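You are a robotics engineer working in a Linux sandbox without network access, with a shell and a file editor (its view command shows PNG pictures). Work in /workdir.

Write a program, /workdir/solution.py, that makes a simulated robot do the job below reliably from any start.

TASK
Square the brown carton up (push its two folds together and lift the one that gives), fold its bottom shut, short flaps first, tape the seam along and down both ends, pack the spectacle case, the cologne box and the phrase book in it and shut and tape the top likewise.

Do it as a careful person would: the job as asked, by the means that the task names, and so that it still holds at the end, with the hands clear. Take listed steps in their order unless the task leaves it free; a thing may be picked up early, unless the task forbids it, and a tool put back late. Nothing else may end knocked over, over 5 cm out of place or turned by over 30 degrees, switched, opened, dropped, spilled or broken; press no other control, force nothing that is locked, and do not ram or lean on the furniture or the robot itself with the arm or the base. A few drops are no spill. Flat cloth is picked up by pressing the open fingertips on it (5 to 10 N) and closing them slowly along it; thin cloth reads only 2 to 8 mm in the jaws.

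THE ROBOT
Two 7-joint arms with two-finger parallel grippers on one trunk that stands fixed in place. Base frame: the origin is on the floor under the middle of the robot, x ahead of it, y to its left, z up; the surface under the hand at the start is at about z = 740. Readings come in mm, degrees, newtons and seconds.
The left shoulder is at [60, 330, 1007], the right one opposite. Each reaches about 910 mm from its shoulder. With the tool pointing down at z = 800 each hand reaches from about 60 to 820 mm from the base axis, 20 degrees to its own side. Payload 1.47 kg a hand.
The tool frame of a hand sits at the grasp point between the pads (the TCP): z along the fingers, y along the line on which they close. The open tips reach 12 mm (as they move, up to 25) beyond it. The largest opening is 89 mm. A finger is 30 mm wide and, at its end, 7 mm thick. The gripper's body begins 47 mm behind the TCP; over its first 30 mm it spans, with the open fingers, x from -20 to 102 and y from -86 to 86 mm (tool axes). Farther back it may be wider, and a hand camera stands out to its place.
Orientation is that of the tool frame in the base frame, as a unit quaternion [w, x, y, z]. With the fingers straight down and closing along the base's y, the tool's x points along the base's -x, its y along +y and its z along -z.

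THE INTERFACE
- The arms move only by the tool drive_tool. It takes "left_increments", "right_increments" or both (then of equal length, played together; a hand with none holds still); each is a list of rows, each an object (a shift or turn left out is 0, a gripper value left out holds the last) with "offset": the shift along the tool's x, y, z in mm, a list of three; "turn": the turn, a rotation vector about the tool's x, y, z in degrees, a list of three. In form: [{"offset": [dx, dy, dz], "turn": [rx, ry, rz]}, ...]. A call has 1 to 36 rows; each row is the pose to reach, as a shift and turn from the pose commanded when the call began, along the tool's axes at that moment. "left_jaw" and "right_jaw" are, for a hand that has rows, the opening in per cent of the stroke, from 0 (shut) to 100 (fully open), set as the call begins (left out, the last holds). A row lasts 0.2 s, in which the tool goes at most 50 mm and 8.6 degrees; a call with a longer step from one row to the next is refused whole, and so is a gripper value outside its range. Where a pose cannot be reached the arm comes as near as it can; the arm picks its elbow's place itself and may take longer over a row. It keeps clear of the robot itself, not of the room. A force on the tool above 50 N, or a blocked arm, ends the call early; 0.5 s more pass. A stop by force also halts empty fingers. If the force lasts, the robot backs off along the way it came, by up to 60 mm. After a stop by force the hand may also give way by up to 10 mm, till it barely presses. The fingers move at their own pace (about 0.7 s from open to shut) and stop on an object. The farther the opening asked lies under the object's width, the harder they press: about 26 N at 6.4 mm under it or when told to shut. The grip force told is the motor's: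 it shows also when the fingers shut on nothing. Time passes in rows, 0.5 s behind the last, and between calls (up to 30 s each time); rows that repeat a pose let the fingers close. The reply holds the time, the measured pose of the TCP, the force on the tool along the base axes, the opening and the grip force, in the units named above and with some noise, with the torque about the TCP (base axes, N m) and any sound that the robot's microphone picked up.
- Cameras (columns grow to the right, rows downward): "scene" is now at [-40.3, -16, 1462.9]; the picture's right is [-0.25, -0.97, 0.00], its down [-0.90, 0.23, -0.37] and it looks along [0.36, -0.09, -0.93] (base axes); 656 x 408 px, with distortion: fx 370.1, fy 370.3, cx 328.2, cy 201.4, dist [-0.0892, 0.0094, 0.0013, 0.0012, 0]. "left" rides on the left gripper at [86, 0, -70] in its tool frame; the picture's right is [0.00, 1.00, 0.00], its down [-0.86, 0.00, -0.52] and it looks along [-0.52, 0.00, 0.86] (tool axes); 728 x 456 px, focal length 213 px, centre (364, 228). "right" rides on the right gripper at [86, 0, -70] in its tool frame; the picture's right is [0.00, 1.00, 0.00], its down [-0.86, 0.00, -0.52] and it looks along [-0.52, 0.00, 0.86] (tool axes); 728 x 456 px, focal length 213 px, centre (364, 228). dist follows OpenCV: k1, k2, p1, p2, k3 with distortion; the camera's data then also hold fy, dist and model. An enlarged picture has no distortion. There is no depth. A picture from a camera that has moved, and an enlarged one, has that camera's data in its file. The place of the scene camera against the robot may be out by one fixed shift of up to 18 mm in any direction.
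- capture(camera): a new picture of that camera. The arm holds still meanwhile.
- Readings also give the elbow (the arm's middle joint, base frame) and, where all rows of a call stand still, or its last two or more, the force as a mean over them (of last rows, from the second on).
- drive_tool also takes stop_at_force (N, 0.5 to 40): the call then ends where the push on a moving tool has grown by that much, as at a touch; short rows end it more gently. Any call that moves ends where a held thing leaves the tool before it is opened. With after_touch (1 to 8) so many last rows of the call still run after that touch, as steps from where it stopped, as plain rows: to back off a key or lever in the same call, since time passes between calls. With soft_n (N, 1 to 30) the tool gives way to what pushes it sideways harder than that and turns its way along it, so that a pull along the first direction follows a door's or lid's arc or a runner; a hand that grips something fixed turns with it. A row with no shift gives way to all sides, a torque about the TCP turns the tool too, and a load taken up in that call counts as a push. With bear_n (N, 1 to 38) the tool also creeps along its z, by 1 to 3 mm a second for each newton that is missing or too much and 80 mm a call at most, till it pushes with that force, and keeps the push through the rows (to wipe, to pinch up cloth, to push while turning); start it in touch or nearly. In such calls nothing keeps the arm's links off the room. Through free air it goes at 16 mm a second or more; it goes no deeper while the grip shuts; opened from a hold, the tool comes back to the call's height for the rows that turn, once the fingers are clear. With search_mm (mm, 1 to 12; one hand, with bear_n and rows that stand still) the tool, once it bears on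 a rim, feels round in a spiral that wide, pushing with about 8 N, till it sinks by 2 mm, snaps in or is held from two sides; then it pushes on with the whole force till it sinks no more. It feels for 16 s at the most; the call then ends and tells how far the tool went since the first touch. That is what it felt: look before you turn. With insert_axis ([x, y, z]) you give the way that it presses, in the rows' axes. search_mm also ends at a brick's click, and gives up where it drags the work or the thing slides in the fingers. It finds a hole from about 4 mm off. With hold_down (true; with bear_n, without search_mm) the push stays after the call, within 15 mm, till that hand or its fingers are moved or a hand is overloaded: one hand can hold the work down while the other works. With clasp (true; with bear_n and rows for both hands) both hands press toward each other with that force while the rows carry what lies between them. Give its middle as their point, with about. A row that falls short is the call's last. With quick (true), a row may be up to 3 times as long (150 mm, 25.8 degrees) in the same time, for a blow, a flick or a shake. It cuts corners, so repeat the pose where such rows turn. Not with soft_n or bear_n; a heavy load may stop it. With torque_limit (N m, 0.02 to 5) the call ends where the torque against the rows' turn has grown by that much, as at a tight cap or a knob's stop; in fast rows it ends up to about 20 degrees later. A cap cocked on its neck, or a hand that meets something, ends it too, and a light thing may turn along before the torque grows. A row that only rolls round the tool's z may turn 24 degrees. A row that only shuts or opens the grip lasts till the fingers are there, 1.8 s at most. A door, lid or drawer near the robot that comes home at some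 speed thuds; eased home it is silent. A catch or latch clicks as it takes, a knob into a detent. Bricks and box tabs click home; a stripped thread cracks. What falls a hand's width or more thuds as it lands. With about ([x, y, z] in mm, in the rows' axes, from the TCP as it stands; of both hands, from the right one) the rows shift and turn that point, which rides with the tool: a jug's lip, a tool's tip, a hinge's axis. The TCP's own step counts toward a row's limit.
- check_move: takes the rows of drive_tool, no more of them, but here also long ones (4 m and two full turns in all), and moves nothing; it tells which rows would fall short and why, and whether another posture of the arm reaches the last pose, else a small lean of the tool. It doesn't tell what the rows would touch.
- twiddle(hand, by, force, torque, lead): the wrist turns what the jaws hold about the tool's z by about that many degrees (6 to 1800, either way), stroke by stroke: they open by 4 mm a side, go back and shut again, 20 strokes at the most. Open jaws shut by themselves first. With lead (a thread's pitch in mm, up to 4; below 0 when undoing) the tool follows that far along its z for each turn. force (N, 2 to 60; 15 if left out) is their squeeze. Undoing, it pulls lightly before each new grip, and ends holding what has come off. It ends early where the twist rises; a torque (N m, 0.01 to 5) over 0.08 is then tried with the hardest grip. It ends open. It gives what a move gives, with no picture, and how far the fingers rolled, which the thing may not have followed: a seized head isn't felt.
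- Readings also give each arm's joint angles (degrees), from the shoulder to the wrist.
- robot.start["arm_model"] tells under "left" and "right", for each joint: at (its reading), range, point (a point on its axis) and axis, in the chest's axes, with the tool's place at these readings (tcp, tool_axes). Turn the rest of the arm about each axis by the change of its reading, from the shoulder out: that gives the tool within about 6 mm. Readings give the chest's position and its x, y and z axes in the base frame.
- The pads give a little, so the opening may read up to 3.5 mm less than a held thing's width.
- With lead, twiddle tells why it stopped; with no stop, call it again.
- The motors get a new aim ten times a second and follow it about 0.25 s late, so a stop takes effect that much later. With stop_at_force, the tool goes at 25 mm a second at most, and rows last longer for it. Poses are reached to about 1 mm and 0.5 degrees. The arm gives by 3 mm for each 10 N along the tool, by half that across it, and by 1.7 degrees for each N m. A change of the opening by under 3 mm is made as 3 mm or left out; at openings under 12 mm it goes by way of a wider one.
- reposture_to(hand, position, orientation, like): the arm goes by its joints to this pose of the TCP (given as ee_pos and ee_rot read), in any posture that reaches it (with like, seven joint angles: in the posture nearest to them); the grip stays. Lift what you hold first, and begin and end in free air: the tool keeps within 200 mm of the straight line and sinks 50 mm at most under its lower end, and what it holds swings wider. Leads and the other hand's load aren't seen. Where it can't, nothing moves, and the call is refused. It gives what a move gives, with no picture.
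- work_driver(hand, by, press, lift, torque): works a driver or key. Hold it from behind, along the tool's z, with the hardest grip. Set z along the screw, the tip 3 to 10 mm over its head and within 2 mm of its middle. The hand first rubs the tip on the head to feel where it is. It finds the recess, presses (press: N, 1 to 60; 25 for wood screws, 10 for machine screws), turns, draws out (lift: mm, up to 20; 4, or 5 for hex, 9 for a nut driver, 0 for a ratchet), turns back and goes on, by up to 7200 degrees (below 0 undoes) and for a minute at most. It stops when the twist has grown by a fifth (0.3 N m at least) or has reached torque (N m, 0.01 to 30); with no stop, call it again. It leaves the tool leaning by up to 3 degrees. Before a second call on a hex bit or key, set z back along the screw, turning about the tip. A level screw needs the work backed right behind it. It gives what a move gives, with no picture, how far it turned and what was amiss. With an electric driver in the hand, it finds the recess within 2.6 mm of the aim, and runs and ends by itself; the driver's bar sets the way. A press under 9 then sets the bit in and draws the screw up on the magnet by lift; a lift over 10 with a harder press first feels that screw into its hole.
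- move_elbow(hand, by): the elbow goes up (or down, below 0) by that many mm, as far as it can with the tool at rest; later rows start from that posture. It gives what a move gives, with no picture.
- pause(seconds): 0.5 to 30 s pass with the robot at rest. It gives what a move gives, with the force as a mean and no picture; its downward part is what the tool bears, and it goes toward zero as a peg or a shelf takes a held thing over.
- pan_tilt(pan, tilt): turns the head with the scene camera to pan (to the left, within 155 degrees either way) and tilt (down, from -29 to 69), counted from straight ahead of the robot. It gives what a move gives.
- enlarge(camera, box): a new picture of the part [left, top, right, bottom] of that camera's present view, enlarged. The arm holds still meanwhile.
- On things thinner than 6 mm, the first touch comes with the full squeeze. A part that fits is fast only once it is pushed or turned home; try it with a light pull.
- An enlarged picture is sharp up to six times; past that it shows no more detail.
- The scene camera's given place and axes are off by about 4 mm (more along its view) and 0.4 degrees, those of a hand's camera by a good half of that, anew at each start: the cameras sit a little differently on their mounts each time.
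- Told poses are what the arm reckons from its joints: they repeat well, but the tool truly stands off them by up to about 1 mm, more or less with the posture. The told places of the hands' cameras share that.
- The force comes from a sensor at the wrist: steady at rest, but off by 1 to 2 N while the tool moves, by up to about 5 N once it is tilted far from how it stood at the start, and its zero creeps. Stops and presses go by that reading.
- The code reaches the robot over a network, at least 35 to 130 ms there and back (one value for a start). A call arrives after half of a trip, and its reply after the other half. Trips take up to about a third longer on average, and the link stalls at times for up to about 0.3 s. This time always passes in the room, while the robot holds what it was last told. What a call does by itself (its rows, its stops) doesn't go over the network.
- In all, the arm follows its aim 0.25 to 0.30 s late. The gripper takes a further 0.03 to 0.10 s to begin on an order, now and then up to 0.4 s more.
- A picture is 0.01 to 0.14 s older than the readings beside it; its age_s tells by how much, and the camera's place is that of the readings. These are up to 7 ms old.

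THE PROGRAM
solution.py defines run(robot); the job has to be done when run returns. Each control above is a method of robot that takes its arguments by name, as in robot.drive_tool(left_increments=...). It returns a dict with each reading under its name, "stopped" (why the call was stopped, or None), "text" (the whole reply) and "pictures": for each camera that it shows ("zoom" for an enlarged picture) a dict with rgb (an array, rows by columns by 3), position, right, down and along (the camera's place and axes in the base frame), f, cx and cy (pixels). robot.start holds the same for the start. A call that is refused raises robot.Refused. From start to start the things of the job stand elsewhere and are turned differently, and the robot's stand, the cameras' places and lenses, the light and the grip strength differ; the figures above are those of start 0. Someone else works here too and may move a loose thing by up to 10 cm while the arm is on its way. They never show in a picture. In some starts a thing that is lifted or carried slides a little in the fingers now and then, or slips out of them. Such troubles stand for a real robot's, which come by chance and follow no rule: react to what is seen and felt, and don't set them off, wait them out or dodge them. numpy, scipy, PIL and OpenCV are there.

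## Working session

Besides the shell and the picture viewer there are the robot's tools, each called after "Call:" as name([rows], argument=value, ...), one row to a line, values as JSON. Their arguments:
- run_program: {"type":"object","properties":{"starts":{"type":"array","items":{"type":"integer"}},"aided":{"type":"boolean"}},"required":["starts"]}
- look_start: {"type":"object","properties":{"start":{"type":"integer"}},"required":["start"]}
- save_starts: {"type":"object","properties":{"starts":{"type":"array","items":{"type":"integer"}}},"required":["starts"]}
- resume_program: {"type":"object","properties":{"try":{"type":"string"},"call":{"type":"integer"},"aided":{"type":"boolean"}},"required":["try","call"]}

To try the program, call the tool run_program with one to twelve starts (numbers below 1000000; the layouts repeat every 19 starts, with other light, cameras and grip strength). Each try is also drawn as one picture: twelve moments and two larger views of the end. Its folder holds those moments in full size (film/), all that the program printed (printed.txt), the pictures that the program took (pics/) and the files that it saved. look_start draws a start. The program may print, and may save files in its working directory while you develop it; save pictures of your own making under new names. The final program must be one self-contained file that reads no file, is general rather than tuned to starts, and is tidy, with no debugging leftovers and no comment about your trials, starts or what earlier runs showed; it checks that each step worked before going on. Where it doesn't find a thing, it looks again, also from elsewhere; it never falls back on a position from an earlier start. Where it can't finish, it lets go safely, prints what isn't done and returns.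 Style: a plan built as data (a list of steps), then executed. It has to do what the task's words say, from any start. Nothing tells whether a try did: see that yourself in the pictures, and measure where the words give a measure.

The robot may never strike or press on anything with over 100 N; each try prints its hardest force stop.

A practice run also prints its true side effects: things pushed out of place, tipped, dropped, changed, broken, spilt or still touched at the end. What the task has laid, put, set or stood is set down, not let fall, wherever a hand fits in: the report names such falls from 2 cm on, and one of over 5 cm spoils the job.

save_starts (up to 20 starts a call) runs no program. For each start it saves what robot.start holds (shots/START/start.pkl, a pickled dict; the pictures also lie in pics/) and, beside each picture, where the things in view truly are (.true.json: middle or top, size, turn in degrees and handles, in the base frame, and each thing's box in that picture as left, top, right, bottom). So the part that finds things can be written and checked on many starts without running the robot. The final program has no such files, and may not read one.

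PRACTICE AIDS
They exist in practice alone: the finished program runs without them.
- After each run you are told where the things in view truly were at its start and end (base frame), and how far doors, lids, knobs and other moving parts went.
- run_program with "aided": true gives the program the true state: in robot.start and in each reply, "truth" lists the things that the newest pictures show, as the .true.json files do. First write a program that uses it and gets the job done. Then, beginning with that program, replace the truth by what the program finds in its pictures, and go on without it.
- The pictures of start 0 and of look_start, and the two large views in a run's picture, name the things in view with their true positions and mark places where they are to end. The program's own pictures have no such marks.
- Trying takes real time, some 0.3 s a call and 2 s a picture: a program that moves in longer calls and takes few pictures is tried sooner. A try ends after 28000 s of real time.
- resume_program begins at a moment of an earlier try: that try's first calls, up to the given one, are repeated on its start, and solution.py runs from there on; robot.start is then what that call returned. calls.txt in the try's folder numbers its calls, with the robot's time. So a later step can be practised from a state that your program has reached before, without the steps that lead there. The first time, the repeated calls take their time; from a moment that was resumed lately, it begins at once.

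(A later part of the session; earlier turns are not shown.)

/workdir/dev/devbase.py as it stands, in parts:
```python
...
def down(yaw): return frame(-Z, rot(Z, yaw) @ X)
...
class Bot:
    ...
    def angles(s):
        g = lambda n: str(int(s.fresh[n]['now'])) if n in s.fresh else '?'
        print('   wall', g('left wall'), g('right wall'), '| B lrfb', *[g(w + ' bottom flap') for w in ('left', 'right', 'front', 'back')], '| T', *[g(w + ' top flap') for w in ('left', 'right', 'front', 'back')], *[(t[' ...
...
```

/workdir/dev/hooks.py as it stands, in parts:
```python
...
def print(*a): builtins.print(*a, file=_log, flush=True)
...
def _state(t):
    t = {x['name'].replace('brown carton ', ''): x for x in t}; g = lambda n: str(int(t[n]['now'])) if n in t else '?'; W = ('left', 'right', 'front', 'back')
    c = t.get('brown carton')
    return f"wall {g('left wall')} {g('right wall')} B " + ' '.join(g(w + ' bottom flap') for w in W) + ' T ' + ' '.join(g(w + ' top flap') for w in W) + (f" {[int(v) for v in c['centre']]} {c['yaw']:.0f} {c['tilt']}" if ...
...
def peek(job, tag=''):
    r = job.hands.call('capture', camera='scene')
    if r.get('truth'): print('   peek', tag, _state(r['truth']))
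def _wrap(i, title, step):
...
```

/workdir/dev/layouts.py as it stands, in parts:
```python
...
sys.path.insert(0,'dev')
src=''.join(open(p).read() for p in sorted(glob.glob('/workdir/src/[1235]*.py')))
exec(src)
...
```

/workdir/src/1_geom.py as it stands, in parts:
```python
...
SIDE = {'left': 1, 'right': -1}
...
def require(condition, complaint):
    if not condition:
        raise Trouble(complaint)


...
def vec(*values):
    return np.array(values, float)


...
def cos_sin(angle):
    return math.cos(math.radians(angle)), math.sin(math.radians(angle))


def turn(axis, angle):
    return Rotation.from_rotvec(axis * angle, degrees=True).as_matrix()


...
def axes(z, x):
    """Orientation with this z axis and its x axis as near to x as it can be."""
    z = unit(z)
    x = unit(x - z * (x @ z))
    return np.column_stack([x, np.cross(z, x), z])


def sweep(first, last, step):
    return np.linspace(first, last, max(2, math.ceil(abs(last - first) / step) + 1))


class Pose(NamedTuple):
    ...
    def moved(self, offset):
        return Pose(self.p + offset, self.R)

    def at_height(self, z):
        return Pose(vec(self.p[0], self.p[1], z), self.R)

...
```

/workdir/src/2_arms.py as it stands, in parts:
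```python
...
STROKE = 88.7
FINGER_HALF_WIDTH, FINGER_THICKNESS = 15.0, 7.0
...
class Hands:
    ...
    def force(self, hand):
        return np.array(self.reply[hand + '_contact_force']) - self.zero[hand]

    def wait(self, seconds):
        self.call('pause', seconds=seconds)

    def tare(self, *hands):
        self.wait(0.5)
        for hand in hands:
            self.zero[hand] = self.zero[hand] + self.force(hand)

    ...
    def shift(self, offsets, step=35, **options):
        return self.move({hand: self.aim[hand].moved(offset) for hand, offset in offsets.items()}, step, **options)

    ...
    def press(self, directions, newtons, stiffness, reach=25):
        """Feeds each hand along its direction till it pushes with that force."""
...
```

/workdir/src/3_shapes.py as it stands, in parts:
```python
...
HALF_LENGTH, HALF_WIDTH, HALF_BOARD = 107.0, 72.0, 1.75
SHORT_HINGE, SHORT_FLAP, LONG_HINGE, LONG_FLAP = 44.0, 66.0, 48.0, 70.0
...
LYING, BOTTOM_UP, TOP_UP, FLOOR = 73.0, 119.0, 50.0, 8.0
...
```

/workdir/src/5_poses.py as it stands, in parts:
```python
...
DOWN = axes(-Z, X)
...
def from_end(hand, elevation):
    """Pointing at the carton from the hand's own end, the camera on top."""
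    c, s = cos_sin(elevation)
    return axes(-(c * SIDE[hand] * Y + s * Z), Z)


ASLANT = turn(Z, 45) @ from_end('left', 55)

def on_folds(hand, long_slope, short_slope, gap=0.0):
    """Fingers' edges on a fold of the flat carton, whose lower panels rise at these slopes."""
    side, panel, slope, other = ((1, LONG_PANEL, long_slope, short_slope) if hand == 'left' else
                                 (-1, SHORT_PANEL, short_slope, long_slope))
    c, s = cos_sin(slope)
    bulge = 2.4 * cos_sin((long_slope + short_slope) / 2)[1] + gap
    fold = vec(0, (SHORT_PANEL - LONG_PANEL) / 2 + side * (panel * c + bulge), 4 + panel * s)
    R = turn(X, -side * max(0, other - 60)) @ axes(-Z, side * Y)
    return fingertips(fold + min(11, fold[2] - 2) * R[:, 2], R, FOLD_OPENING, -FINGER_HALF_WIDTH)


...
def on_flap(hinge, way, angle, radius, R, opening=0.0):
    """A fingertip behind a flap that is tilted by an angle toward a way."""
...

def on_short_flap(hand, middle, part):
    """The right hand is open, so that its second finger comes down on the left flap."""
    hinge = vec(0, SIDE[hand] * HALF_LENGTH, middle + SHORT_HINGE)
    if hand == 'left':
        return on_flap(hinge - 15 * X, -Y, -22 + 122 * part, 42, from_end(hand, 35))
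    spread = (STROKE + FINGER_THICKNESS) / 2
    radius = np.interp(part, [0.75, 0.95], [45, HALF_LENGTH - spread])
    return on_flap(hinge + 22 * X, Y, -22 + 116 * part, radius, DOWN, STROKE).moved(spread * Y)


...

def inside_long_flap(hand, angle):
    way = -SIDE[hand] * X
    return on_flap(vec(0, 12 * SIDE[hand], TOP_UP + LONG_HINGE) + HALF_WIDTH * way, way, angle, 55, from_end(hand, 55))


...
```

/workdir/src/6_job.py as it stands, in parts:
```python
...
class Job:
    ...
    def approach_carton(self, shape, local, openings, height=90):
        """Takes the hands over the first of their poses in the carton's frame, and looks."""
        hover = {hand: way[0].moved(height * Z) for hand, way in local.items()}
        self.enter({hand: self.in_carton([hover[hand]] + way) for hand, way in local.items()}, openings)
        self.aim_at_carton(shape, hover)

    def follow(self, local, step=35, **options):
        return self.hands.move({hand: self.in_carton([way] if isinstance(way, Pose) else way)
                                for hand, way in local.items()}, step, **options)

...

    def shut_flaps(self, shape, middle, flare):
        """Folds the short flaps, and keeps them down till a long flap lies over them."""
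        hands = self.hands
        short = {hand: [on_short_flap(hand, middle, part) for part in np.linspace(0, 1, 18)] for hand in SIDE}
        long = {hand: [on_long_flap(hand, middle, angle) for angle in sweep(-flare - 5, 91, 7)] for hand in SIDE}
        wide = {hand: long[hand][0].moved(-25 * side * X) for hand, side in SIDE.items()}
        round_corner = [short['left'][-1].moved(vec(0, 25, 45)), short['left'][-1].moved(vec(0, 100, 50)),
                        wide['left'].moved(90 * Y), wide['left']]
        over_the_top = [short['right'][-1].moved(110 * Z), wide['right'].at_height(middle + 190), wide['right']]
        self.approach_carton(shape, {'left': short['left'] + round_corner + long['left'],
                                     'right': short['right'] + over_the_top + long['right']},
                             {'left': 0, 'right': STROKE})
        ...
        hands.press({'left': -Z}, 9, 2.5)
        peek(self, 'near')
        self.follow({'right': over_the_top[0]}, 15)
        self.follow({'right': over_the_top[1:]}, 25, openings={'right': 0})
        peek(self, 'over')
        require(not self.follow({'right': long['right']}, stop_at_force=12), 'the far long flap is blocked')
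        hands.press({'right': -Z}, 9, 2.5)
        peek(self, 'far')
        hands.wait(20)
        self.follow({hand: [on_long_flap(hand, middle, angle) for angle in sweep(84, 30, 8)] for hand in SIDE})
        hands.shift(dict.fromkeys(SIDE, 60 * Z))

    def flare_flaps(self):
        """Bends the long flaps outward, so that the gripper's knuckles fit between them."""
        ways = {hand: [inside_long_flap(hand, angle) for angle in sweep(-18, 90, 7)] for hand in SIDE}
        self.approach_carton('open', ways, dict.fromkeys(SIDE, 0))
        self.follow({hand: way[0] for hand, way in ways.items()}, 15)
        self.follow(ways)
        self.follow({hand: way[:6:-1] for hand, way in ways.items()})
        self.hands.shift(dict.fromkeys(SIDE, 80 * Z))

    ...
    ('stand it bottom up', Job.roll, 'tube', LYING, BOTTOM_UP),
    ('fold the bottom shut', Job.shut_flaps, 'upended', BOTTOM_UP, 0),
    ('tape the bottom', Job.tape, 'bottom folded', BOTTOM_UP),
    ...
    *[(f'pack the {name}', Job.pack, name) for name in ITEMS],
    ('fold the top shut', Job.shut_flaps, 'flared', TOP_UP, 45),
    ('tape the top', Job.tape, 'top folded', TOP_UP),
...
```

Call:
resume_program(try="029_start0", call=73, aided=true)

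```text
start 0: the program ran to its end; ended at 156 s after 16 calls; force stops 0; side effects: lost carton right bottom is still touched; lost carton front bottom is still touched; picture: runs/030_start0/film.png
truly, at the start (base frame, mm): brown carton middle [457.0, -149.0, 742.0], turned -78.0 degrees; spectacle case middle [381.0, 153.0, 757.0], turned 11.0 degrees; brown carton inside top [416.0, -158.0, 813.0], turned -78.0 degrees; cologne box middle [289.0, 31.0, 758.0], turned 62.0 degrees; phrase book middle [539.0, 101.0, 753.0], turned 25.0 degrees; brown carton back bottom flap middle [403.0, -303.0, 751.0], turned to 0.0 degrees (shut 90.0, open 0.0); brown carton back wall middle [485.0, -286.0, 751.0], turned to 178.0 degrees (shut 90.0, open 0.0); brown carton back top flap middle [568.0, -269.0, 751.0], turned to 0.0 degrees (shut 90.0, open 0.0); brown carton front bottom flap middle [375.0, -166.0, 742.0], turned to 0.0 degrees (shut 90.0, open 0.0); brown carton left bottom flap middle [372.0, -131.0, 748.0], turned to 0.0 degrees (shut 90.0, open 0.0); brown carton left wall middle [450.0, -115.0, 748.0], turned to 2.0 degrees (shut 90.0, open 0.0); brown carton front top flap middle [539.0, -132.0, 742.0], turned to 0.0 degrees (shut 90.0, open 0.0); red tape gun middle [462.0, -555.0, 769.0], turned -14.0 degrees; brown carton left top flap middle [528.0, -99.0, 748.0], turned to 0.0 degrees (shut 90.0, open 0.0); carton leaflet middle [762.0, -163.0, 873.0], turned -89.0 degrees
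truly, at the end (base frame, mm): brown carton middle [374.0, -239.0, 859.0], turned -104.0 degrees; spectacle case middle [381.0, 153.0, 757.0], turned 11.0 degrees; brown carton inside top [444.0, -256.0, 901.0], turned -104.0 degrees; cologne box middle [289.0, 31.0, 758.0], turned 62.0 degrees; brown carton right bottom flap middle [426.0, -322.0, 905.0], turned to 87.6 degrees (shut 90.0, open 0.0); brown carton front bottom flap middle [375.0, -239.0, 943.0], turned to 1.5 degrees (shut 90.0, open 0.0); brown carton back bottom flap middle [516.0, -267.0, 943.0], turned to -1.3 degrees (shut 90.0, open 0.0); brown carton left bottom flap middle [466.0, -172.0, 930.0], turned to 41.7 degrees (shut 90.0, open 0.0); brown carton back wall middle [515.0, -267.0, 859.0], turned to 87.5 degrees (shut 90.0, open 0.0); brown carton right wall middle [420.0, -357.0, 859.0], turned to 92.5 degrees (shut 90.0, open 0.0); brown carton left wall middle [471.0, -149.0, 859.0], turned to 92.5 degrees (shut 90.0, open 0.0); brown carton front top flap middle [374.0, -239.0, 775.0], turned to -1.1 degrees (shut 90.0, open 0.0); brown carton back top flap middle [514.0, -267.0, 775.0], turned to 1.8 degrees (shut 90.0, open 0.0); brown carton right top flap middle [419.0, -357.0, 779.0], turned to 0.0 degrees (shut 90.0, open 0.0); brown carton left top flap middle [471.0, -149.0, 779.0], turned to 0.0 degrees (shut 90.0, open 0.0); red tape gun middle [462.0, -555.0, 769.0], turned -14.0 degrees
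truly, parts that move: brown carton back bottom flap turns from 90 (shut) to 0 (open) degrees: 0 at the start, -3.2 to 0.1 on the way, -1.3 at the end; brown carton back wall turns from 90 (shut) to 0 (open) degrees: 178 at the start, 53.2 to 178 on the way, 87.5 at the end; brown carton back top flap turns from 90 (shut) to 0 (open) degrees: 0 at the start, 0 to 3.6 on the way, 1.8 at the end; brown carton front bottom flap turns from 90 (shut) to 0 (open) degrees: 0 at the start, -6.5 to 1.5 on the way, 1.5 at the end; brown carton left bottom flap turns from 90 (shut) to 0 (open) degrees: 0 at the start, 0 to 74.5 on the way, 41.7 at the end; brown carton left wall turns from 90 (shut) to 0 (open) degrees: 2 at the start, 2 to 126.8 on the way, 92.5 at the end; brown carton front top flap turns from 90 (shut) to 0 (open) degrees: 0 at the start, -2.5 to 0.2 on the way, -1.1 at the end; brown carton left top flap turns from 90 (shut) to 0 (open) degrees: 0 at the start, 0 to 0 on the way, 0 at the end
```

```bash
cd /workdir && dev/r 3 520 scene
```

```text
22:38:20
runs/030_start0
== 4 fold the bottom shut call 73 t 131
   74 l [ 428.8 -105.9 1129.9] F [-1.   1.3  0. ] w 44.5
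   74 r [ 425.  -413.8 1129.9] F [ 0.7  1.4 -0.1] w 44.5
   75 l q [  0 -14  36 120  68  53 -87] merit 25
   76 r q [ 66 -35 -45 109 -24  96  23] merit 24
   77 l [ 389.7 -103.9 1040.4] F [-0.9  1.8  1.1] w 0.0
   77 r [ 426.8 -340.8 1045.1] F [ 0.2  0.  -0.1] w 88.9
   81 l [ 392.1 -103.6 1040.4] F [-0.7  1.6  1. ] w 0.0
   81 r [ 428.1 -340.3 1045.1] F [ 0.   0.2 -0.4] w 88.9
   83 l [ 391.3 -104.   950.8] F [-0.2  0.5 -0.2] w 0.0
   83 r [ 428.4 -340.1  954.8] F [0.4 0.3 0.4] w 88.9
   84 l [ 396.7 -169.1  937.3] F [-4.9 23.6 24.4] w 0.0
   84 r [ 434.4 -270.5  924.3] F [  5.  -27.2  21.8] w 88.9
   peek short wall 93 93 B 74 80 -6 -3 T 0 0 -2 3 [340, -268, 859] -88 90
   86 l [ 294.3 -178.5  975.6] F [-0.3  0.3  0. ] w 0.0
   peek held wall 92 92 B 74 89 -1 -1 T 0 0 0 0 [335, -254, 859] -87 90
   88 l [ 371.6 -177.9  968.1] F [-0.4  1.3  2. ] w 0.0
   at ['shut_flaps:587', 'require:25']
   peek  wall 92 92 B 41 87 1 -1 T 0 0 -1 1 [374, -239, 859] -104 90
Could not fold the bottom shut: the near long flap is blocked.
Not done: fold the bottom shut.
```

View /workdir/runs/030_start0/film.png

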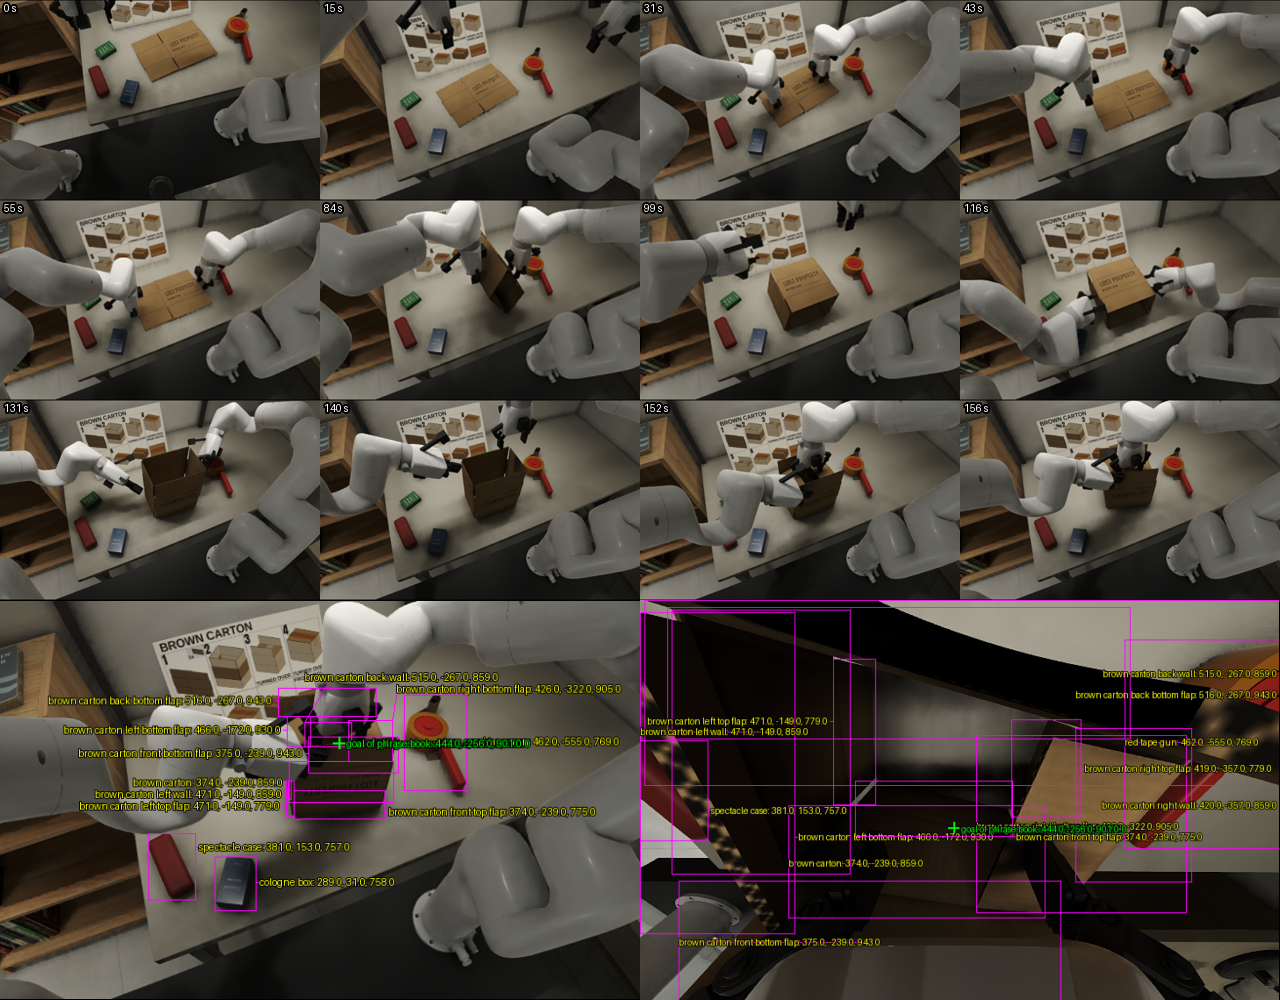

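```bash
cd /workdir && cat > dev/ed.py <<'EOF'
def sub(path,a,b,n=1):
    path='/workdir/src/'+path if '/' not in path else path
    s=open(path).read(); assert a in s,(path,a); open(path,'w').write(s.replace(a,b) if n==0 else s.replace(a,b,n))
def between(path,a,b,new):
    path='/workdir/src/'+path if '/' not in path else path
    s=open(path).read(); i=s.index(a); j=s.index(b,i+1) if b else len(s); open(path,'w').write(s[:i]+new+s[j:])
G,A,S,E,P,J='1_geom.py','2_arms.py','3_shapes.py','4_eyes.py','5_poses.py','6_job.py'
EOF
cd dev && python3 - <<'EOF'
from ed import *
between(P,'def on_short_flap','def inside_long_flap','''def on_short_flap(hand, middle, angle):
    """The right hand is open, so that its second finger comes down on the left flap."""
    hinge = vec(0, SIDE[hand] * HALF_LENGTH, middle + SHORT_HINGE)
    if hand == 'left':
        return on_flap(hinge - 15 * X, -Y, angle, 42, from_end(hand, 35))
    spread = (STROKE + FINGER_THICKNESS) / 2
    radius = np.interp(angle, [55, 78], [45, HALF_LENGTH - spread])
    return on_flap(hinge + 20 * X, Y, angle, radius, DOWN, STROKE).moved(spread * Y)


def on_long_flap(hand, middle, angle):
    """The left hand folds the near flap, the right the far one; a flared one goes by its edge."""
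    R, along = (turn(Z, 25) @ from_end(hand, 40), 20) if hand == 'left' else (from_end(hand, 45), -40)
    way = SIDE[hand] * X
    pose = on_flap(vec(0, along, middle + LONG_HINGE) - HALF_WIDTH * way, way, max(angle, 0), 55, R)
    c, s = cos_sin(min(angle, 0))
    return pose.moved(LONG_FLAP * (s * way + (c - 1) * Z))


''')
between(J,"        short = {hand: [on_short","        hands.wait(20)",'''        angles = {'left': [*sweep(-22, 55, 7), *np.linspace(60, 102, 7), *[102] * 7],
                  'right': [*sweep(-22, 55, 7), *[55] * 7, *np.linspace(60, 94, 7)]}
        short = {hand: [on_short_flap(hand, middle, angle) for angle in angles[hand]] for hand in SIDE}

        def long(hand, first, last):
            return [on_long_flap(hand, middle, angle) for angle in sweep(first, last, 7)]

        wide = {hand: on_long_flap(hand, middle, -flare - 5).moved(-25 * side * X) for hand, side in SIDE.items()}
        round_corner = [short['left'][-1].moved(vec(0, 25, 45)), short['left'][-1].moved(vec(0, 100, 50)),
                        wide['left'].moved(120 * Y), wide['left']]
        over_the_top = [short['right'][-1].moved(vec(5, 0, 110)), short['right'][-1].moved(vec(40, -50, 110)),
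                        wide['right'].at_height(middle + 190), wide['right']]
        self.approach_carton(shape, {'left': short['left'] + round_corner + long('left', -flare, 91),
                                     'right': short['right'] + over_the_top + long('right', -flare, 91)},
                             {'left': 0, 'right': STROKE})
        hands.tare(*SIDE)
        self.follow({hand: way[0] for hand, way in short.items()}, 15)
        self.follow(short)
        peek(self, 'short')
        self.follow({'left': round_corner}, 20)
        peek(self, 'held')
        for a in range(-5, 50, 10):
            self.follow({'left': on_long_flap('left', middle, a)}, 5); peek(self, a)
        peek(self, 'near 50')
        self.follow({'right': over_the_top[:2]}, 15)
        peek(self, 'left alone')
        require(not self.follow({'left': long('left', 50, 88)}, stop_at_force=14), 'the near long flap is blocked')
        hands.press({'left': -Z}, 10, 2.5)
        peek(self, 'near')
        self.follow({'right': over_the_top[2:]}, 25, openings={'right': 0})
        require(not self.follow({'right': long('right', -flare - 5, 88)}, stop_at_force=14), 'the far long flap is blocked')
        hands.press({'right': -Z}, 8, 2.5)
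        peek(self, 'far')
''')
sub('/workdir/dev/hooks.py',"print('   peek', tag, _state(r['truth']))","print('   peek', tag, _state(r['truth']), *(['FL', job.hands.force('left'), 'FR', job.hands.force('right')] if tag != '' else []))")
EOF
cd .. && dev/build truth v from=29:4 to=5
```

```text
resume 029_start0 73
```

Call:
resume_program(try="029_start0", call=73, aided=true)

```text
start 0: the program ran to its end; ended at 169 s after 31 calls; force stops 0; side effects: lost carton front bottom is still touched; picture: runs/031_start0/film.png
truly, at the start (base frame, mm): brown carton middle [457.0, -149.0, 742.0], turned -78.0 degrees; spectacle case middle [381.0, 153.0, 757.0], turned 11.0 degrees; brown carton inside top [416.0, -158.0, 813.0], turned -78.0 degrees; cologne box middle [289.0, 31.0, 758.0], turned 62.0 degrees; phrase book middle [539.0, 101.0, 753.0], turned 25.0 degrees; brown carton back bottom flap middle [403.0, -303.0, 751.0], turned to 0.0 degrees (shut 90.0, open 0.0); brown carton back wall middle [485.0, -286.0, 751.0], turned to 178.0 degrees (shut 90.0, open 0.0); brown carton back top flap middle [568.0, -269.0, 751.0], turned to 0.0 degrees (shut 90.0, open 0.0); brown carton front bottom flap middle [375.0, -166.0, 742.0], turned to 0.0 degrees (shut 90.0, open 0.0); brown carton left bottom flap middle [372.0, -131.0, 748.0], turned to 0.0 degrees (shut 90.0, open 0.0); brown carton left wall middle [450.0, -115.0, 748.0], turned to 2.0 degrees (shut 90.0, open 0.0); brown carton front top flap middle [539.0, -132.0, 742.0], turned to 0.0 degrees (shut 90.0, open 0.0); red tape gun middle [462.0, -555.0, 769.0], turned -14.0 degrees; brown carton left top flap middle [528.0, -99.0, 748.0], turned to 0.0 degrees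 (shut 90.0, open 0.0); carton leaflet middle [762.0, -163.0, 873.0], turned -89.0 degrees
truly, at the end (base frame, mm): brown carton middle [388.0, -263.0, 859.0], turned -95.0 degrees; spectacle case middle [381.0, 153.0, 757.0], turned 11.0 degrees; brown carton inside top [459.0, -269.0, 901.0], turned -95.0 degrees; cologne box middle [289.0, 31.0, 758.0], turned 62.0 degrees; phrase book middle [539.0, 101.0, 753.0], turned 25.0 degrees; brown carton front bottom flap middle [392.0, -263.0, 943.0], turned to 5.8 degrees (shut 90.0, open 0.0); brown carton left bottom flap middle [466.0, -194.0, 920.0], turned to 61.8 degrees (shut 90.0, open 0.0); brown carton right bottom flap middle [453.0, -344.0, 921.0], turned to 60.3 degrees (shut 90.0, open 0.0); brown carton back bottom flap middle [532.0, -275.0, 943.0], turned to -1.4 degrees (shut 90.0, open 0.0); brown carton left wall middle [469.0, -162.0, 859.0], turned to 89.8 degrees (shut 90.0, open 0.0); brown carton right wall middle [450.0, -375.0, 859.0], turned to 89.8 degrees (shut 90.0, open 0.0); brown carton back wall middle [531.0, -275.0, 859.0], turned to 90.2 degrees (shut 90.0, open 0.0); brown carton front top flap middle [387.0, -262.0, 775.0], turned to -1.9 degrees (shut 90.0, open 0.0); brown carton left top flap middle [469.0, -162.0, 779.0], turned to 0.0 degrees (shut 90.0, open 0.0); brown carton back top flap middle [530.0, -275.0, 775.0], turned to 1.9 degrees (shut 90.0, open 0.0); brown carton right top flap middle [450.0, -375.0, 779.0], turned to 0.0 degrees (shut 90.0, open 0.0)
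truly, parts that move: brown carton back bottom flap turns from 90 (shut) to 0 (open) degrees: 0 at the start, -1.5 to 0.1 on the way, -1.4 at the end; brown carton back wall turns from 90 (shut) to 0 (open) degrees: 178 at the start, 87.4 to 178 on the way, 90.2 at the end; brown carton back top flap turns from 90 (shut) to 0 (open) degrees: 0 at the start, 0 to 7.1 on the way, 1.9 at the end; brown carton front bottom flap turns from 90 (shut) to 0 (open) degrees: 0 at the start, -1.5 to 22.2 on the way, 5.8 at the end; brown carton left bottom flap turns from 90 (shut) to 0 (open) degrees: 0 at the start, 0 to 97.8 on the way, 61.8 at the end; brown carton left wall turns from 90 (shut) to 0 (open) degrees: 2 at the start, 2 to 92.6 on the way, 89.8 at the end; brown carton front top flap turns from 90 (shut) to 0 (open) degrees: 0 at the start, -1.9 to 0.8 on the way, -1.9 at the end; brown carton left top flap turns from 90 (shut) to 0 (open) degrees: 0 at the start, 0 to 0 on the way, 0 at the end
```

```bash
cd /workdir && dev/r 3 520 scene
```

```text
22:41:40
runs/031_start0
== 4 fold the bottom shut call 73 t 131
   74 l [ 428.8 -105.9 1129.9] F [-1.   1.3  0. ] w 44.5
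   74 r [ 425.  -413.8 1129.9] F [ 0.7  1.4 -0.1] w 44.5
   75 l q [  -8   19   50   87 -143  -49  109] merit 10
   76 r q [ 61 -33 -43 109 -22  95  20] merit 24
   77 l [ 389.6 -103.9 1040.2] F [-0.5  1.9  1. ] w 0.0
   77 r [ 424.6 -340.9 1045. ] F [ 0.1  0.  -0.4] w 88.9
   81 l [ 392.  -103.7 1040.6] F [-0.6  1.8  1.1] w 0.0
   81 r [ 426.9 -340.6 1045.3] F [ 0.1 -0.1 -0.1] w 88.9
   83 l [ 391.6 -103.9  950.4] F [-0.4 -0.2 -0.5] w 0.0
   83 r [ 426.1 -341.   955.6] F [ 0.3 -0.1 -0.2] w 88.9
   84 l [ 392.1 -178.1  926.9] F [-0.3  1.3  4.7] w 0.0
   84 r [ 426.5 -259.8  914.1] F [-0.2 -0.8  2.6] w 88.9
   peek short wall 92 92 B 97 92 -1 -1 T 0 0 0 0 [336, -270, 859] -88 90 FL [-0.3  1.3  4.7] FR [-0.2 -0.8  2.6]
   86 l [ 282.9 -223.4  978.1] F [ 0.3 -0.1  0.1] w 0.0
   peek held wall 92 92 B 92 92 -1 -1 T 0 0 0 0 [336, -269, 859] -88 90 FL [ 0.3 -0.1  0.1] FR [0.5 0.1 3.7]
   88 l [ 308.  -222.8  977.6] F [ 0.  -0.5 -0.4] w 0.0
   peek -5 wall 92 92 B 92 92 -1 -1 T 0 0 0 0 [336, -269, 859] -88 90 FL [ 0.  -0.5 -0.4] FR [-0.1 -0.7  4. ]
   90 l [ 319.6 -223.3  978.2] F [-1.8 -0.5  0. ] w 0.0
   peek 5 wall 92 92 B 92 92 4 -1 T 0 0 0 0 [336, -269, 859] -88 90 FL [-1.8 -0.5  0. ] FR [ 1.1 -0.5  3.7]
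   92 l [ 330.7 -222.5  977.9] F [-3.5  0.4  0.8] w 0.0
   peek 15 wall 92 92 B 91 91 9 -1 T 0 0 0 2 [340, -268, 859] -89 90 FL [-3.5  0.4  0.8] FR [ 2.7 -0.2  4.2]
   94 l [ 340.1 -223.1  977.1] F [-4.1  0.7  1.4] w 0.0
   peek 25 wall 92 92 B 91 91 12 -1 T 0 0 0 4 [346, -269, 859] -89 90 FL [-4.1  0.7  1.4] FR [ 2.3 -0.4  4.5]
   96 l [ 347.2 -223.2  976.4] F [-4.5  0.3  3.4] w 0.0
   peek 35 wall 92 92 B 91 91 14 -1 T 0 0 0 6 [351, -269, 859] -90 90 FL [-4.5  0.3  3.4] FR [ 2.5 -0.3  4.3]
   98 l [ 355.5 -223.4  973.6] F [-4.5  1.   4.9] w 0.0
   peek 45 wall 92 92 B 91 91 22 -1 T 0 0 0 7 [352, -269, 859] -90 90 FL [-4.5  1.   4.9] FR [ 2.7 -0.2  4.3]
   peek near 50 wall 92 92 B 91 91 22 -1 T 0 0 0 7 [352, -269, 859] -90 90 FL [-4.5  1.   4.9] FR [ 2.7 -0.2  4.3]
   101 r [ 466.7 -310.7 1023.8] F [ 0.3 -0.3 -0.1] w 88.9
   peek left alone wall 89 89 B 61 61 5 -1 T 0 0 0 1 [371, -265, 859] -93 90 FL [ 0.2 -0.6 -0.1] FR [ 0.3 -0.3 -0.1]
   103 l [ 375.4 -222.7  959.3] F [-0.5 -0.3  1.4] w 0.0
   at ['shut_flaps:598', 'require:25']
   peek  wall 89 89 B 61 60 5 -1 T 0 0 -1 1 [388, -263, 859] -95 90
Could not fold the bottom shut: the near long flap is blocked.
Not done: fold the bottom shut.
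```

```bash
cd /workdir && cat dev/e7.py dev/e8.py dev/e9.py; cat runs/018*/log.txt | tail -30 | cut -c1-200;  cat runs/019*/log.txt | tail -40 | cut -c1-200
```

```text
SIDE = {'left': 1, 'right': -1}
def tip_on_flap(H, n, a, r, R):
    c, s = cs(a); d = c * Z + s * n; m = -c * n + s * Z
    P = H + r * d + m * (2 + 15 * abs(m @ R[:, 0]) + 7 * abs(m @ R[:, 1]))
    return P - 24.5 * R[:, 2], R
def run(robot):
    b = Bot(robot); b.verbose = False; C = V(396, -59, 859); e1 = rot(Z, 1) @ Y; e2 = np.cross(e1, Z)
    Rs = {h: rot(e2, -10 * s) @ frame(-Z, s * e1) for h, s in SIDE.items()}
    def sp(h, a, r=45): s = SIDE[h]; return tip_on_flap(C + s * 107 * e1 + 44 * Z, -s * e1, a, r, Rs[h])
    for h in SIDE:
        b.by(h, 200 * Z); p, R = sp(h, -20)
        sc, Q = best_path(h, [(p + k * Z, R) for k in range(200, -1, -50)])
        b.repost(h, p + 200 * Z, R, seed=(0, 0, 0, 110, 0, 70, 0))
    def to(P, step=30, **k): b.play({h: line(b.cmd[h], P[h], step, 6) for h in P}, **k)
    to({h: sp(h, -20) for h in SIDE}, jaw={h: 0 for h in SIDE}); b.see(); b.verbose = True
    def arc(a0, a1): b.play({h: [sp(h, a) for a in np.linspace(a0, a1, int(abs(a1 - a0) / 8) + 2)] for h in SIDE}); b.see()
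    arc(-20, 45); arc(45, 90); b.verbose = False; arc(90, -10); b.verbose = True
    arc(-10, 110); arc(110, 125); b.verbose = False; arc(125, 30)
    b.call('pause', seconds=10); b.see()
SIDE = {'left': 1, 'right': -1}
def tip_on_flap(H, n, a, r, R):
    c, s = cs(a); d = c * Z + s * n; m = -c * n + s * Z
    P = H + r * d + m * (2 + 15 * abs(m @ R[:, 0]) + 7 * abs(m @ R[:, 1]))
    return P - 24.5 * R[:, 2], R
def run(robot):
    b = Bot(robot); b.verbose = False; C = V(395.5, -61, 859); e1 = rot(Z, 1) @ Y; e2 = np.cross(e1, Z)
    Rs = {h: rot(e2, -10 * s) @ frame(-Z, s * e1) for h, s in SIDE.items()}
    def sp(h, a, r=45): s = SIDE[h]; return tip_on_flap(C + s * 107 * e1 + 44 * Z, -s * e1, a, r, Rs[h])
    def to(P, step=30, **k): b.play({h: line(b.cmd[h], P[h], step, 6) for h in P}, **k)
    def arc(a0, a1, st=8, **k):
        b.verbose = a1 > a0; b.play({h: [sp(h, a) for a in np.linspace(a0, a1, int(abs(a1 - a0) / st) + 2)] for h in SIDE}, **k); b.see()
    arc(30, 125); b.call('pause', seconds=20); b.show('left'); b.see(); arc(125, 40)
    for i in range(3): b.verbose = False; b.play({h: [sp(h, a) for a in list(range(40, 126, 8)) + list(range(125, 39, -8))] for h in SIDE}); b.see()
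    arc(40, 125); arc(125, 140, 2, stop_at_force=8); arc(140, 155, 2, stop_at_force=8); arc(135, 40)
SIDE = {'left': 1, 'right': -1}
def tip_on_flap(H, n, a, r, R):
    c, s = cs(a); d = c * Z + s * n; m = -c * n + s * Z
    P = H + r * d + m * 2
    return P - R @ V(15, -7 * np.sign(m @ R[:, 1]) * (a < 85), 24.5), R
def run(robot):
    b = Bot(robot); b.verbose = False; C = V(394, -61, 859); e1 = rot(Z, 1) @ Y; e2 = np.cross(e1, Z)
    Rs = {h: rot(e2, -35 * s) @ frame(-Z, s * e1) for h, s in SIDE.items()}
    def lp(h, a, r=50): s = SIDE[h]; return tip_on_flap(C - s * 72 * e2 + 48 * Z + 8 * s * e1, s * e2, a, r, Rs[h])
    def to(P, step=30, **k): b.play({h: line(b.cmd[h], P[h], step, 6) for h in P}, **k)
    def arc(a0, a1, st=6, **k):
        b.verbose = a1 > a0; b.play({h: [lp(h, a) for a in np.linspace(a0, a1, int(abs(a1 - a0) / st) + 2)] for h in SIDE}, **k); b.see()
    up = lambda P, d: {h: (p + d * Z, R) for h, (p, R) in P.items()}
    to(up(b.cmd, 80)); P = {h: lp(h, -25) for h in SIDE}; to(up(P, 80)); to(P); b.see()
    arc(-20, 15); arc(15, 45); arc(45, 75); arc(75, 94); b.call('pause', seconds=10); b.show('left'); b.show('right'); arc(90, 30)
    to(up(b.cmd, 80))
    b.by('right', V(0, -250, 50))
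    R = rot(e2, -25) @ frame(-Z, e1)
    def hp(z): return C + 70 * e1 + (50 + z) * Z - R @ V(15, 0, 22), R
    b.go('left', *hp(70), jaw=60); b.verbose = True
    for z in (30, 15, 5, 0, -3): b.go('left', *hp(z), step=5); b.see()
    b.cap('left')
1 l [394.3   5.3 914.2] e [-0.  -0.9  2.6] 0.5 F [ 0.1 -0.2  4. ] w 0.0
1 r [ 397.  -127.6  914.2] e [0.3 0.6 2.6] 0.4 F [-0.2  0.8  4.7] w 0.0
   wall 88 88 | B lrfb 119 121 0 0 | T 0 0 1 0 ([324.0, -60.0, 859.0], -89.0, 90)
3 l [394.2   5.3 914.1] e [-0.1 -0.9  2.5] 0.5 F [ 0.3 -0.3  4.1] w 0.0
   wall 88 88 | B lrfb 119 122 0 0 | T 0 0 1 0 ([324.0, -60.0, 859.0], -89.0, 90)
   wall 88 88 | B lrfb 71 73 0 0 | T 0 0 1 0 ([324.0, -60.0, 859.0], -89.0, 90)
   wall 88 88 | B lrfb 71 73 0 0 | T 0 0 1 0 ([323.0, -60.0, 859.0], -89.0, 90)
   wall 88 88 | B lrfb 71 73 0 0 | T 0 0 1 0 ([323.0, -60.0, 859.0], -89.0, 90)
   wall 88 88 | B lrfb 71 73 0 0 | T 0 0 1 0 ([323.0, -61.0, 859.0], -89.0, 90)
13 l [394.3   5.2 913.4] e [-0.  -1.   1.8] 0.5 F [ 0.2 -0.7  3.8] w 0.0
13 r [ 397.  -128.   913.9] e [0.3 0.2 2.3] 0.4 F [0.4 0.1 3.7] w 0.0
   wall 88 88 | B lrfb 121 121 0 0 | T 0 0 1 0 ([323.0, -61.0, 859.0], -89.0, 90)
15 l [393.8   8.5 903.9] e [-0.5 -1.3  1.6] 0.3 F [-0.3 -1.8  3.4] w 0.0
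15 r [ 397.3 -131.   903.7] e [0.6 0.8 1.4] 0.1 F [0.3 1.2 2.4] w 0.0
   wall 88 88 | B lrfb 136 137 0 0 | T 0 0 1 0 ([323.0, -61.0, 859.0], -89.0, 90)
17 l [393.7  14.5 895.4] e [-0.5 -1.8  2.1] 0.3 F [-0.4 -2.1  3.2] w 0.0
17 r [ 396.7 -137.2  895. ] e [-0.1  1.1  1.7] 0.2 F [-0.4  2.3  2.9] w 0.0
   wall 88 88 | B lrfb 151 152 0 0 | T 0 0 1 0 ([323.0, -61.0, 859.0], -89.0, 90)
   wall 88 88 | B lrfb 84 85 0 0 | T 0 0 1 0 ([322.0, -60.0, 859.0], -89.0, 90)
   wall 88 88 | B lrfb 84 85 0 0 | T 0 0 1 0 ([322.0, -60.0, 859.0], -89.0, 90)
5 l [322.5 -52.7 983.6] e [-3.3 -0.3 -0.9] 0.4 F [-6.4  0.1  0.3] w 0.0
5 r [464.5 -70.5 985. ] e [ 2.3 -0.9  0.5] 0.7 F [ 6.  -0.1 -0.8] w 0.0
   wall 88 88 | B lrfb 84 84 14 14 | T 0 0 1 ? ([323.0, -60.0, 859.0], -90.0, 89)
7 l [345.8 -53.2 973.1] e [-3.  -1.2  0.7] 0.4 F [-7.5 -0.1  3.5] w 0.0
7 r [442.4 -70.9 974.9] e [ 3.2 -0.9  2.5] 0.9 F [6.2 0.2 1.6] w 0.0
   wall 89 89 | B lrfb 85 85 37 35 | T 0 0 0 ? ([322.0, -59.0, 859.0], -92.0, 90)
9 l [362.2 -53.5 954.9] e [-0.4 -1.7  4.4] 0.4 F [-3.3 -1.4  6.3] w 0.0
9 r [427.4 -70.4 954.7] e [ 2.  -0.2  4.2] 0.6 F [ 1.8 -1.4  5.8] w 0.0
   wall 89 89 | B lrfb 88 88 66 66 | T 0 0 0 ? ([324.0, -59.0, 859.0], -92.0, 90)
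11 l [371.3 -52.4 937.8] e [-0.6 -0.8  3.6] 0.2 F [-3.3  0.2  6.1] w 0.0
11 r [418.2 -70.8 938.3] e [ 2.1 -0.4  4.1] 0.8 F [ 3.  -0.8  4.4] w 0.0
   wall 89 89 | B lrfb 89 89 89 88 | T 0 0 0 ? ([323.0, -59.0, 859.0], -92.0, 90)
13 l [371.3 -52.4 937.4] e [-0.6 -0.8  3.2] 0.2 F [-2.8 -0.5  5.2] w 0.0
13 r [417.6 -70.6 937.5] e [ 1.5 -0.2  3.3] 0.6 F [ 2.3 -0.5  3.7] w 0.0
   wall 89 89 | B lrfb 87 87 52 52 | T 0 0 0 ? ([323.0, -59.0, 859.0], -92.0, 90)
19 l [391.9   4.3 966.2] e [-1.  -0.4  0.9] 0.4 F [-0.4 -0.2  2.1] w 54.1
   wall 89 89 | B lrfb 87 87 52 58 | T 0 0 0 ? ([323.0, -59.0, 859.0], -92.0, 90)
21 l [392.8   4.3 953.7] e [-0.1 -0.4  3.4] 0.3 F [-0.1 -0.5  5.9] w 54.1
   wall 89 89 | B lrfb 88 88 65 69 | T 0 0 0 ? ([323.0, -59.0, 859.0], -92.0, 90)
23 l [392.7   5.1 943. ] e [-0.2  0.4  2.7] 0.2 F [-1.6  2.1  6.8] w 54.1
   wall 89 89 | B lrfb 89 89 78 80 | T 0 0 0 ? ([323.0, -59.0, 859.0], -92.0, 90)
25 l [392.9   4.9 939.8] e [0.  0.2 4.5] 0.3 F [-1.4  2.   9. ] w 51.7
   wall 89 89 | B lrfb 89 89 83 84 | T 0 0 0 ? ([323.0, -59.0, 859.0], -92.0, 90)
27 l [393.4   4.7 937.4] e [0.5 0.  5.1] 0.4 F [-0.9  2.3  9.8] w 52.0
   wall 89 89 | B lrfb 89 89 87 87 | T 0 0 0 ? ([323.0, -59.0, 859.0], -92.0, 90)
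```

```bash
cd /workdir/dev && python3 - <<'EOF'
from ed import *
sub(P,'''ASLANT = ''','''def leaning(hand, lean):
    """Pointing down and a little inward, the camera on the outside."""
    return turn(X, -SIDE[hand] * lean) @ axes(-Z, SIDE[hand] * Y)


ASLANT = ''')
sub(P,'R = turn(X, -side * max(0, other - 60)) @ axes(-Z, side * Y)','R = leaning(hand, max(0, other - 60))')
between(P,'def on_short_flap','def inside_long_flap','''def on_short_bottom_flap(hand, angle):
    way = -SIDE[hand] * Y
    return on_flap((BOTTOM_UP + SHORT_HINGE) * Z - HALF_LENGTH * way, way, angle, 45, leaning(hand, 10))


def on_long_bottom_flap(hand, angle):
    """The left hand folds the near flap, the right the far one."""
    way = SIDE[hand] * X
    return on_flap(vec(0, -5 * SIDE[hand], BOTTOM_UP + LONG_HINGE) - HALF_WIDTH * way, way, angle, 52, leaning(hand, 35))


def on_short_top_flap(hand, angle):
    """The right hand is open, so that its second finger comes down on the left flap."""
    hinge = vec(0, SIDE[hand] * HALF_LENGTH, TOP_UP + SHORT_HINGE)
    if hand == 'left':
        return on_flap(hinge - 15 * X, -Y, angle, 42, from_end(hand, 35))
    spread = (STROKE + FINGER_THICKNESS) / 2
    radius = np.interp(angle, [55, 78], [45, HALF_LENGTH - spread])
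    return on_flap(hinge + 20 * X, Y, angle, radius, DOWN, STROKE).moved(spread * Y)


def on_long_top_flap(hand, angle):
    """As at the bottom; while it still leans outward, the flap is pushed by its edge."""
    R, along = (turn(Z, 25) @ from_end(hand, 40), 20) if hand == 'left' else (from_end(hand, 45), -30)
    way = SIDE[hand] * X
    pose = on_flap(vec(0, along, TOP_UP + LONG_HINGE) - HALF_WIDTH * way, way, max(angle, 0), 55, R)
    c, s = cos_sin(min(angle, 0))
    return pose.moved(LONG_FLAP * (s * way + (c - 1) * Z))


''')
between(J,"    def shut_flaps","    def flare_flaps",'''    def shut_bottom(self):
        """Folds opposite flaps together; the short ones go far in, so that they stay down."""
        hands = self.hands

        def arcs(on_flap, first, last):
            return {hand: [on_flap(hand, angle) for angle in sweep(first, last, 7)] for hand in SIDE}

        short, long = arcs(on_short_bottom_flap, -22, 150), arcs(on_long_bottom_flap, -22, 86)
        across = {hand: [on_short_bottom_flap(hand, 70).moved(100 * Z), long[hand][0].moved(60 * Z), long[hand][0]]
                  for hand in SIDE}
        self.approach_carton('upended', {hand: short[hand] + across[hand] + long[hand] for hand in SIDE},
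                             dict.fromkeys(SIDE, 0))
        hands.tare(*SIDE)
        self.follow({hand: way[0] for hand, way in short.items()}, 15)
        self.follow(short)
        peek(self, 'short')
        hands.wait(15)
        self.follow(arcs(on_short_bottom_flap, 150, 70))
        self.follow(across, 20)
        peek(self, 'across')
        require(not self.follow(long, stop_at_force=16), 'the long flaps are blocked')
        peek(self, 'long')
        hands.shift(dict.fromkeys(SIDE, -8 * Z), 2)
        peek(self, 'pressed')
        hands.wait(20)
        self.follow(arcs(on_long_bottom_flap, 84, 35))
        hands.shift(dict.fromkeys(SIDE, 60 * Z))

    def shut_top(self):
        """Folds the short flaps, and holds them down till a long flap lies over them."""
        hands = self.hands
        angles = {'left': [*sweep(-22, 55, 7), *np.linspace(60, 99, 7), *[99] * 7],
                  'right': [*sweep(-22, 55, 7), *[55] * 7, *np.linspace(60, 94, 7)]}
        short = {hand: [on_short_top_flap(hand, angle) for angle in angles[hand]] for hand in SIDE}

        def long(hand, first, last):
            return [on_long_top_flap(hand, angle) for angle in sweep(first, last, 7)]

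        wide = {hand: on_long_top_flap(hand, -55).moved(-20 * side * X) for hand, side in SIDE.items()}
        round_corner = [short['left'][-1].moved(vec(0, 25, 45)), short['left'][-1].moved(vec(0, 100, 50)),
                        wide['left'].moved(vec(0, 120, 20)), wide['left']]
        over_the_top = [short['right'][-1].moved(vec(5, 0, 110)), short['right'][-1].moved(vec(40, -50, 110)),
                        wide['right'].at_height(TOP_UP + 190), wide['right']]
        self.approach_carton('flared', {'left': short['left'] + round_corner + long('left', -55, 90),
                                        'right': short['right'] + over_the_top + long('right', -55, 90)},
                             {'left': 0, 'right': STROKE})
        hands.tare(*SIDE)
        self.follow({hand: way[0] for hand, way in short.items()}, 15)
        self.follow(short)
        peek(self, 'short')
        hands.shift({'right': -8 * Z}, 3)
        hands.press({'right': -Z}, 16, 2.5)
        self.follow({'left': round_corner}, 20)
        peek(self, 'held')
        require(not self.follow({'left': long('left', -55, 62)}, stop_at_force=16), 'the near long flap is blocked')
        peek(self, 'near 62')
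        self.follow({'right': over_the_top[:2]}, 15)
        peek(self, 'left alone')
        self.follow({'left': long('left', 62, 90)})
        hands.press({'left': -Z}, 14, 2.5)
        peek(self, 'near')
        self.follow({'right': over_the_top[2:]}, 25, openings={'right': 0})
        require(not self.follow({'right': long('right', -55, 86)}, stop_at_force=16), 'the far long flap is blocked')
        hands.shift({'right': -8 * Z}, 2)
        peek(self, 'far')
        hands.wait(20)
        self.follow({hand: long(hand, 84, 35) for hand in SIDE})
        hands.shift(dict.fromkeys(SIDE, 60 * Z))

''')
sub(J,"Job.shut_flaps, 'upended', BOTTOM_UP, 0)","Job.shut_bottom)")
sub(J,"Job.shut_flaps, 'flared', TOP_UP, 45)","Job.shut_top)")
EOF
cd .. && dev/build truth v from=29:4 to=6
```

```text
resume 029_start0 73
```

Call:
resume_program(try="029_start0", call=73, aided=true)

```text
start 0: the program ran to its end; ended at 179 s after 18 calls; force stops 0; side effects: lost carton back bottom is still touched; lost carton front bottom is still touched; picture: runs/032_start0/film.png
truly, at the start (base frame, mm): brown carton middle [457.0, -149.0, 742.0], turned -78.0 degrees; spectacle case middle [381.0, 153.0, 757.0], turned 11.0 degrees; brown carton inside top [416.0, -158.0, 813.0], turned -78.0 degrees; cologne box middle [289.0, 31.0, 758.0], turned 62.0 degrees; phrase book middle [539.0, 101.0, 753.0], turned 25.0 degrees; brown carton back bottom flap middle [403.0, -303.0, 751.0], turned to 0.0 degrees (shut 90.0, open 0.0); brown carton back wall middle [485.0, -286.0, 751.0], turned to 178.0 degrees (shut 90.0, open 0.0); brown carton back top flap middle [568.0, -269.0, 751.0], turned to 0.0 degrees (shut 90.0, open 0.0); brown carton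 front bottom flap middle [375.0, -166.0, 742.0], turned to 0.0 degrees (shut 90.0, open 0.0); brown carton left bottom flap middle [372.0, -131.0, 748.0], turned to 0.0 degrees (shut 90.0, open 0.0); brown carton left wall middle [450.0, -115.0, 748.0], turned to 2.0 degrees (shut 90.0, open 0.0); brown carton front top flap middle [539.0, -132.0, 742.0], turned to 0.0 degrees (shut 90.0, open 0.0); red tape gun middle [462.0, -555.0, 769.0], turned -14.0 degrees; brown carton left top flap middle [528.0, -99.0, 748.0], turned to 0.0 degrees (shut 90.0, open 0.0); carton leaflet middle [762.0, -163.0, 873.0], turned -89.0 degrees
truly, at the end (base frame, mm): brown carton middle [333.0, -270.0, 859.0], turned -92.0 degrees; spectacle case middle [381.0, 153.0, 757.0], turned 11.0 degrees; cologne box middle [289.0, 31.0, 758.0], turned 62.0 degrees; phrase book middle [539.0, 101.0, 753.0], turned 25.0 degrees; brown carton back bottom flap middle [462.0, -275.0, 947.0], turned to 18.0 degrees (shut 90.0, open 0.0); brown carton front bottom flap middle [342.0, -270.0, 941.0], turned to 21.5 degrees (shut 90.0, open 0.0); brown carton back wall middle [476.0, -276.0, 865.0], turned to 90.4 degrees (shut 90.0, open 0.0); brown carton left bottom flap middle [405.0, -201.0, 899.0], turned to 100.9 degrees (shut 90.0, open 0.0); brown carton right bottom flap middle [400.0, -344.0, 912.0], turned to 81.5 degrees (shut 90.0, open 0.0); brown carton left wall middle [408.0, -166.0, 862.0], turned to 89.6 degrees (shut 90.0, open 0.0); brown carton right wall middle [401.0, -379.0, 862.0], turned to 89.6 degrees (shut 90.0, open 0.0); brown carton back top flap middle [479.0, -276.0, 781.0], turned to 0.3 degrees (shut 90.0, open 0.0); brown carton front top flap middle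 [336.0, -270.0, 775.0], turned to 0.4 degrees (shut 90.0, open 0.0); brown carton left top flap middle [411.0, -166.0, 782.0], turned to 0.0 degrees (shut 90.0, open 0.0); brown carton right top flap middle [404.0, -380.0, 782.0], turned to 0.0 degrees (shut 90.0, open 0.0); carton leaflet middle [762.0, -163.0, 873.0], turned -89.0 degrees
truly, parts that move: brown carton back bottom flap turns from 90 (shut) to 0 (open) degrees: 0 at the start, 0 to 18 on the way, 18 at the end; brown carton back wall turns from 90 (shut) to 0 (open) degrees: 178 at the start, 90.4 to 178 on the way, 90.4 at the end; brown carton back top flap turns from 90 (shut) to 0 (open) degrees: 0 at the start, 0 to 0.3 on the way, 0.3 at the end; brown carton front bottom flap turns from 90 (shut) to 0 (open) degrees: 0 at the start, 0 to 21.5 on the way, 21.5 at the end; brown carton left bottom flap turns from 90 (shut) to 0 (open) degrees: 0 at the start, 0 to 165.9 on the way, 100.9 at the end; brown carton left wall turns from 90 (shut) to 0 (open) degrees: 2 at the start, 2 to 89.6 on the way, 89.6 at the end; brown carton front top flap turns from 90 (shut) to 0 (open) degrees: 0 at the start, 0 to 0.4 on the way, 0.4 at the end; brown carton left top flap turns from 90 (shut) to 0 (open) degrees: 0 at the start, 0 to 0 on the way, 0 at the end
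```

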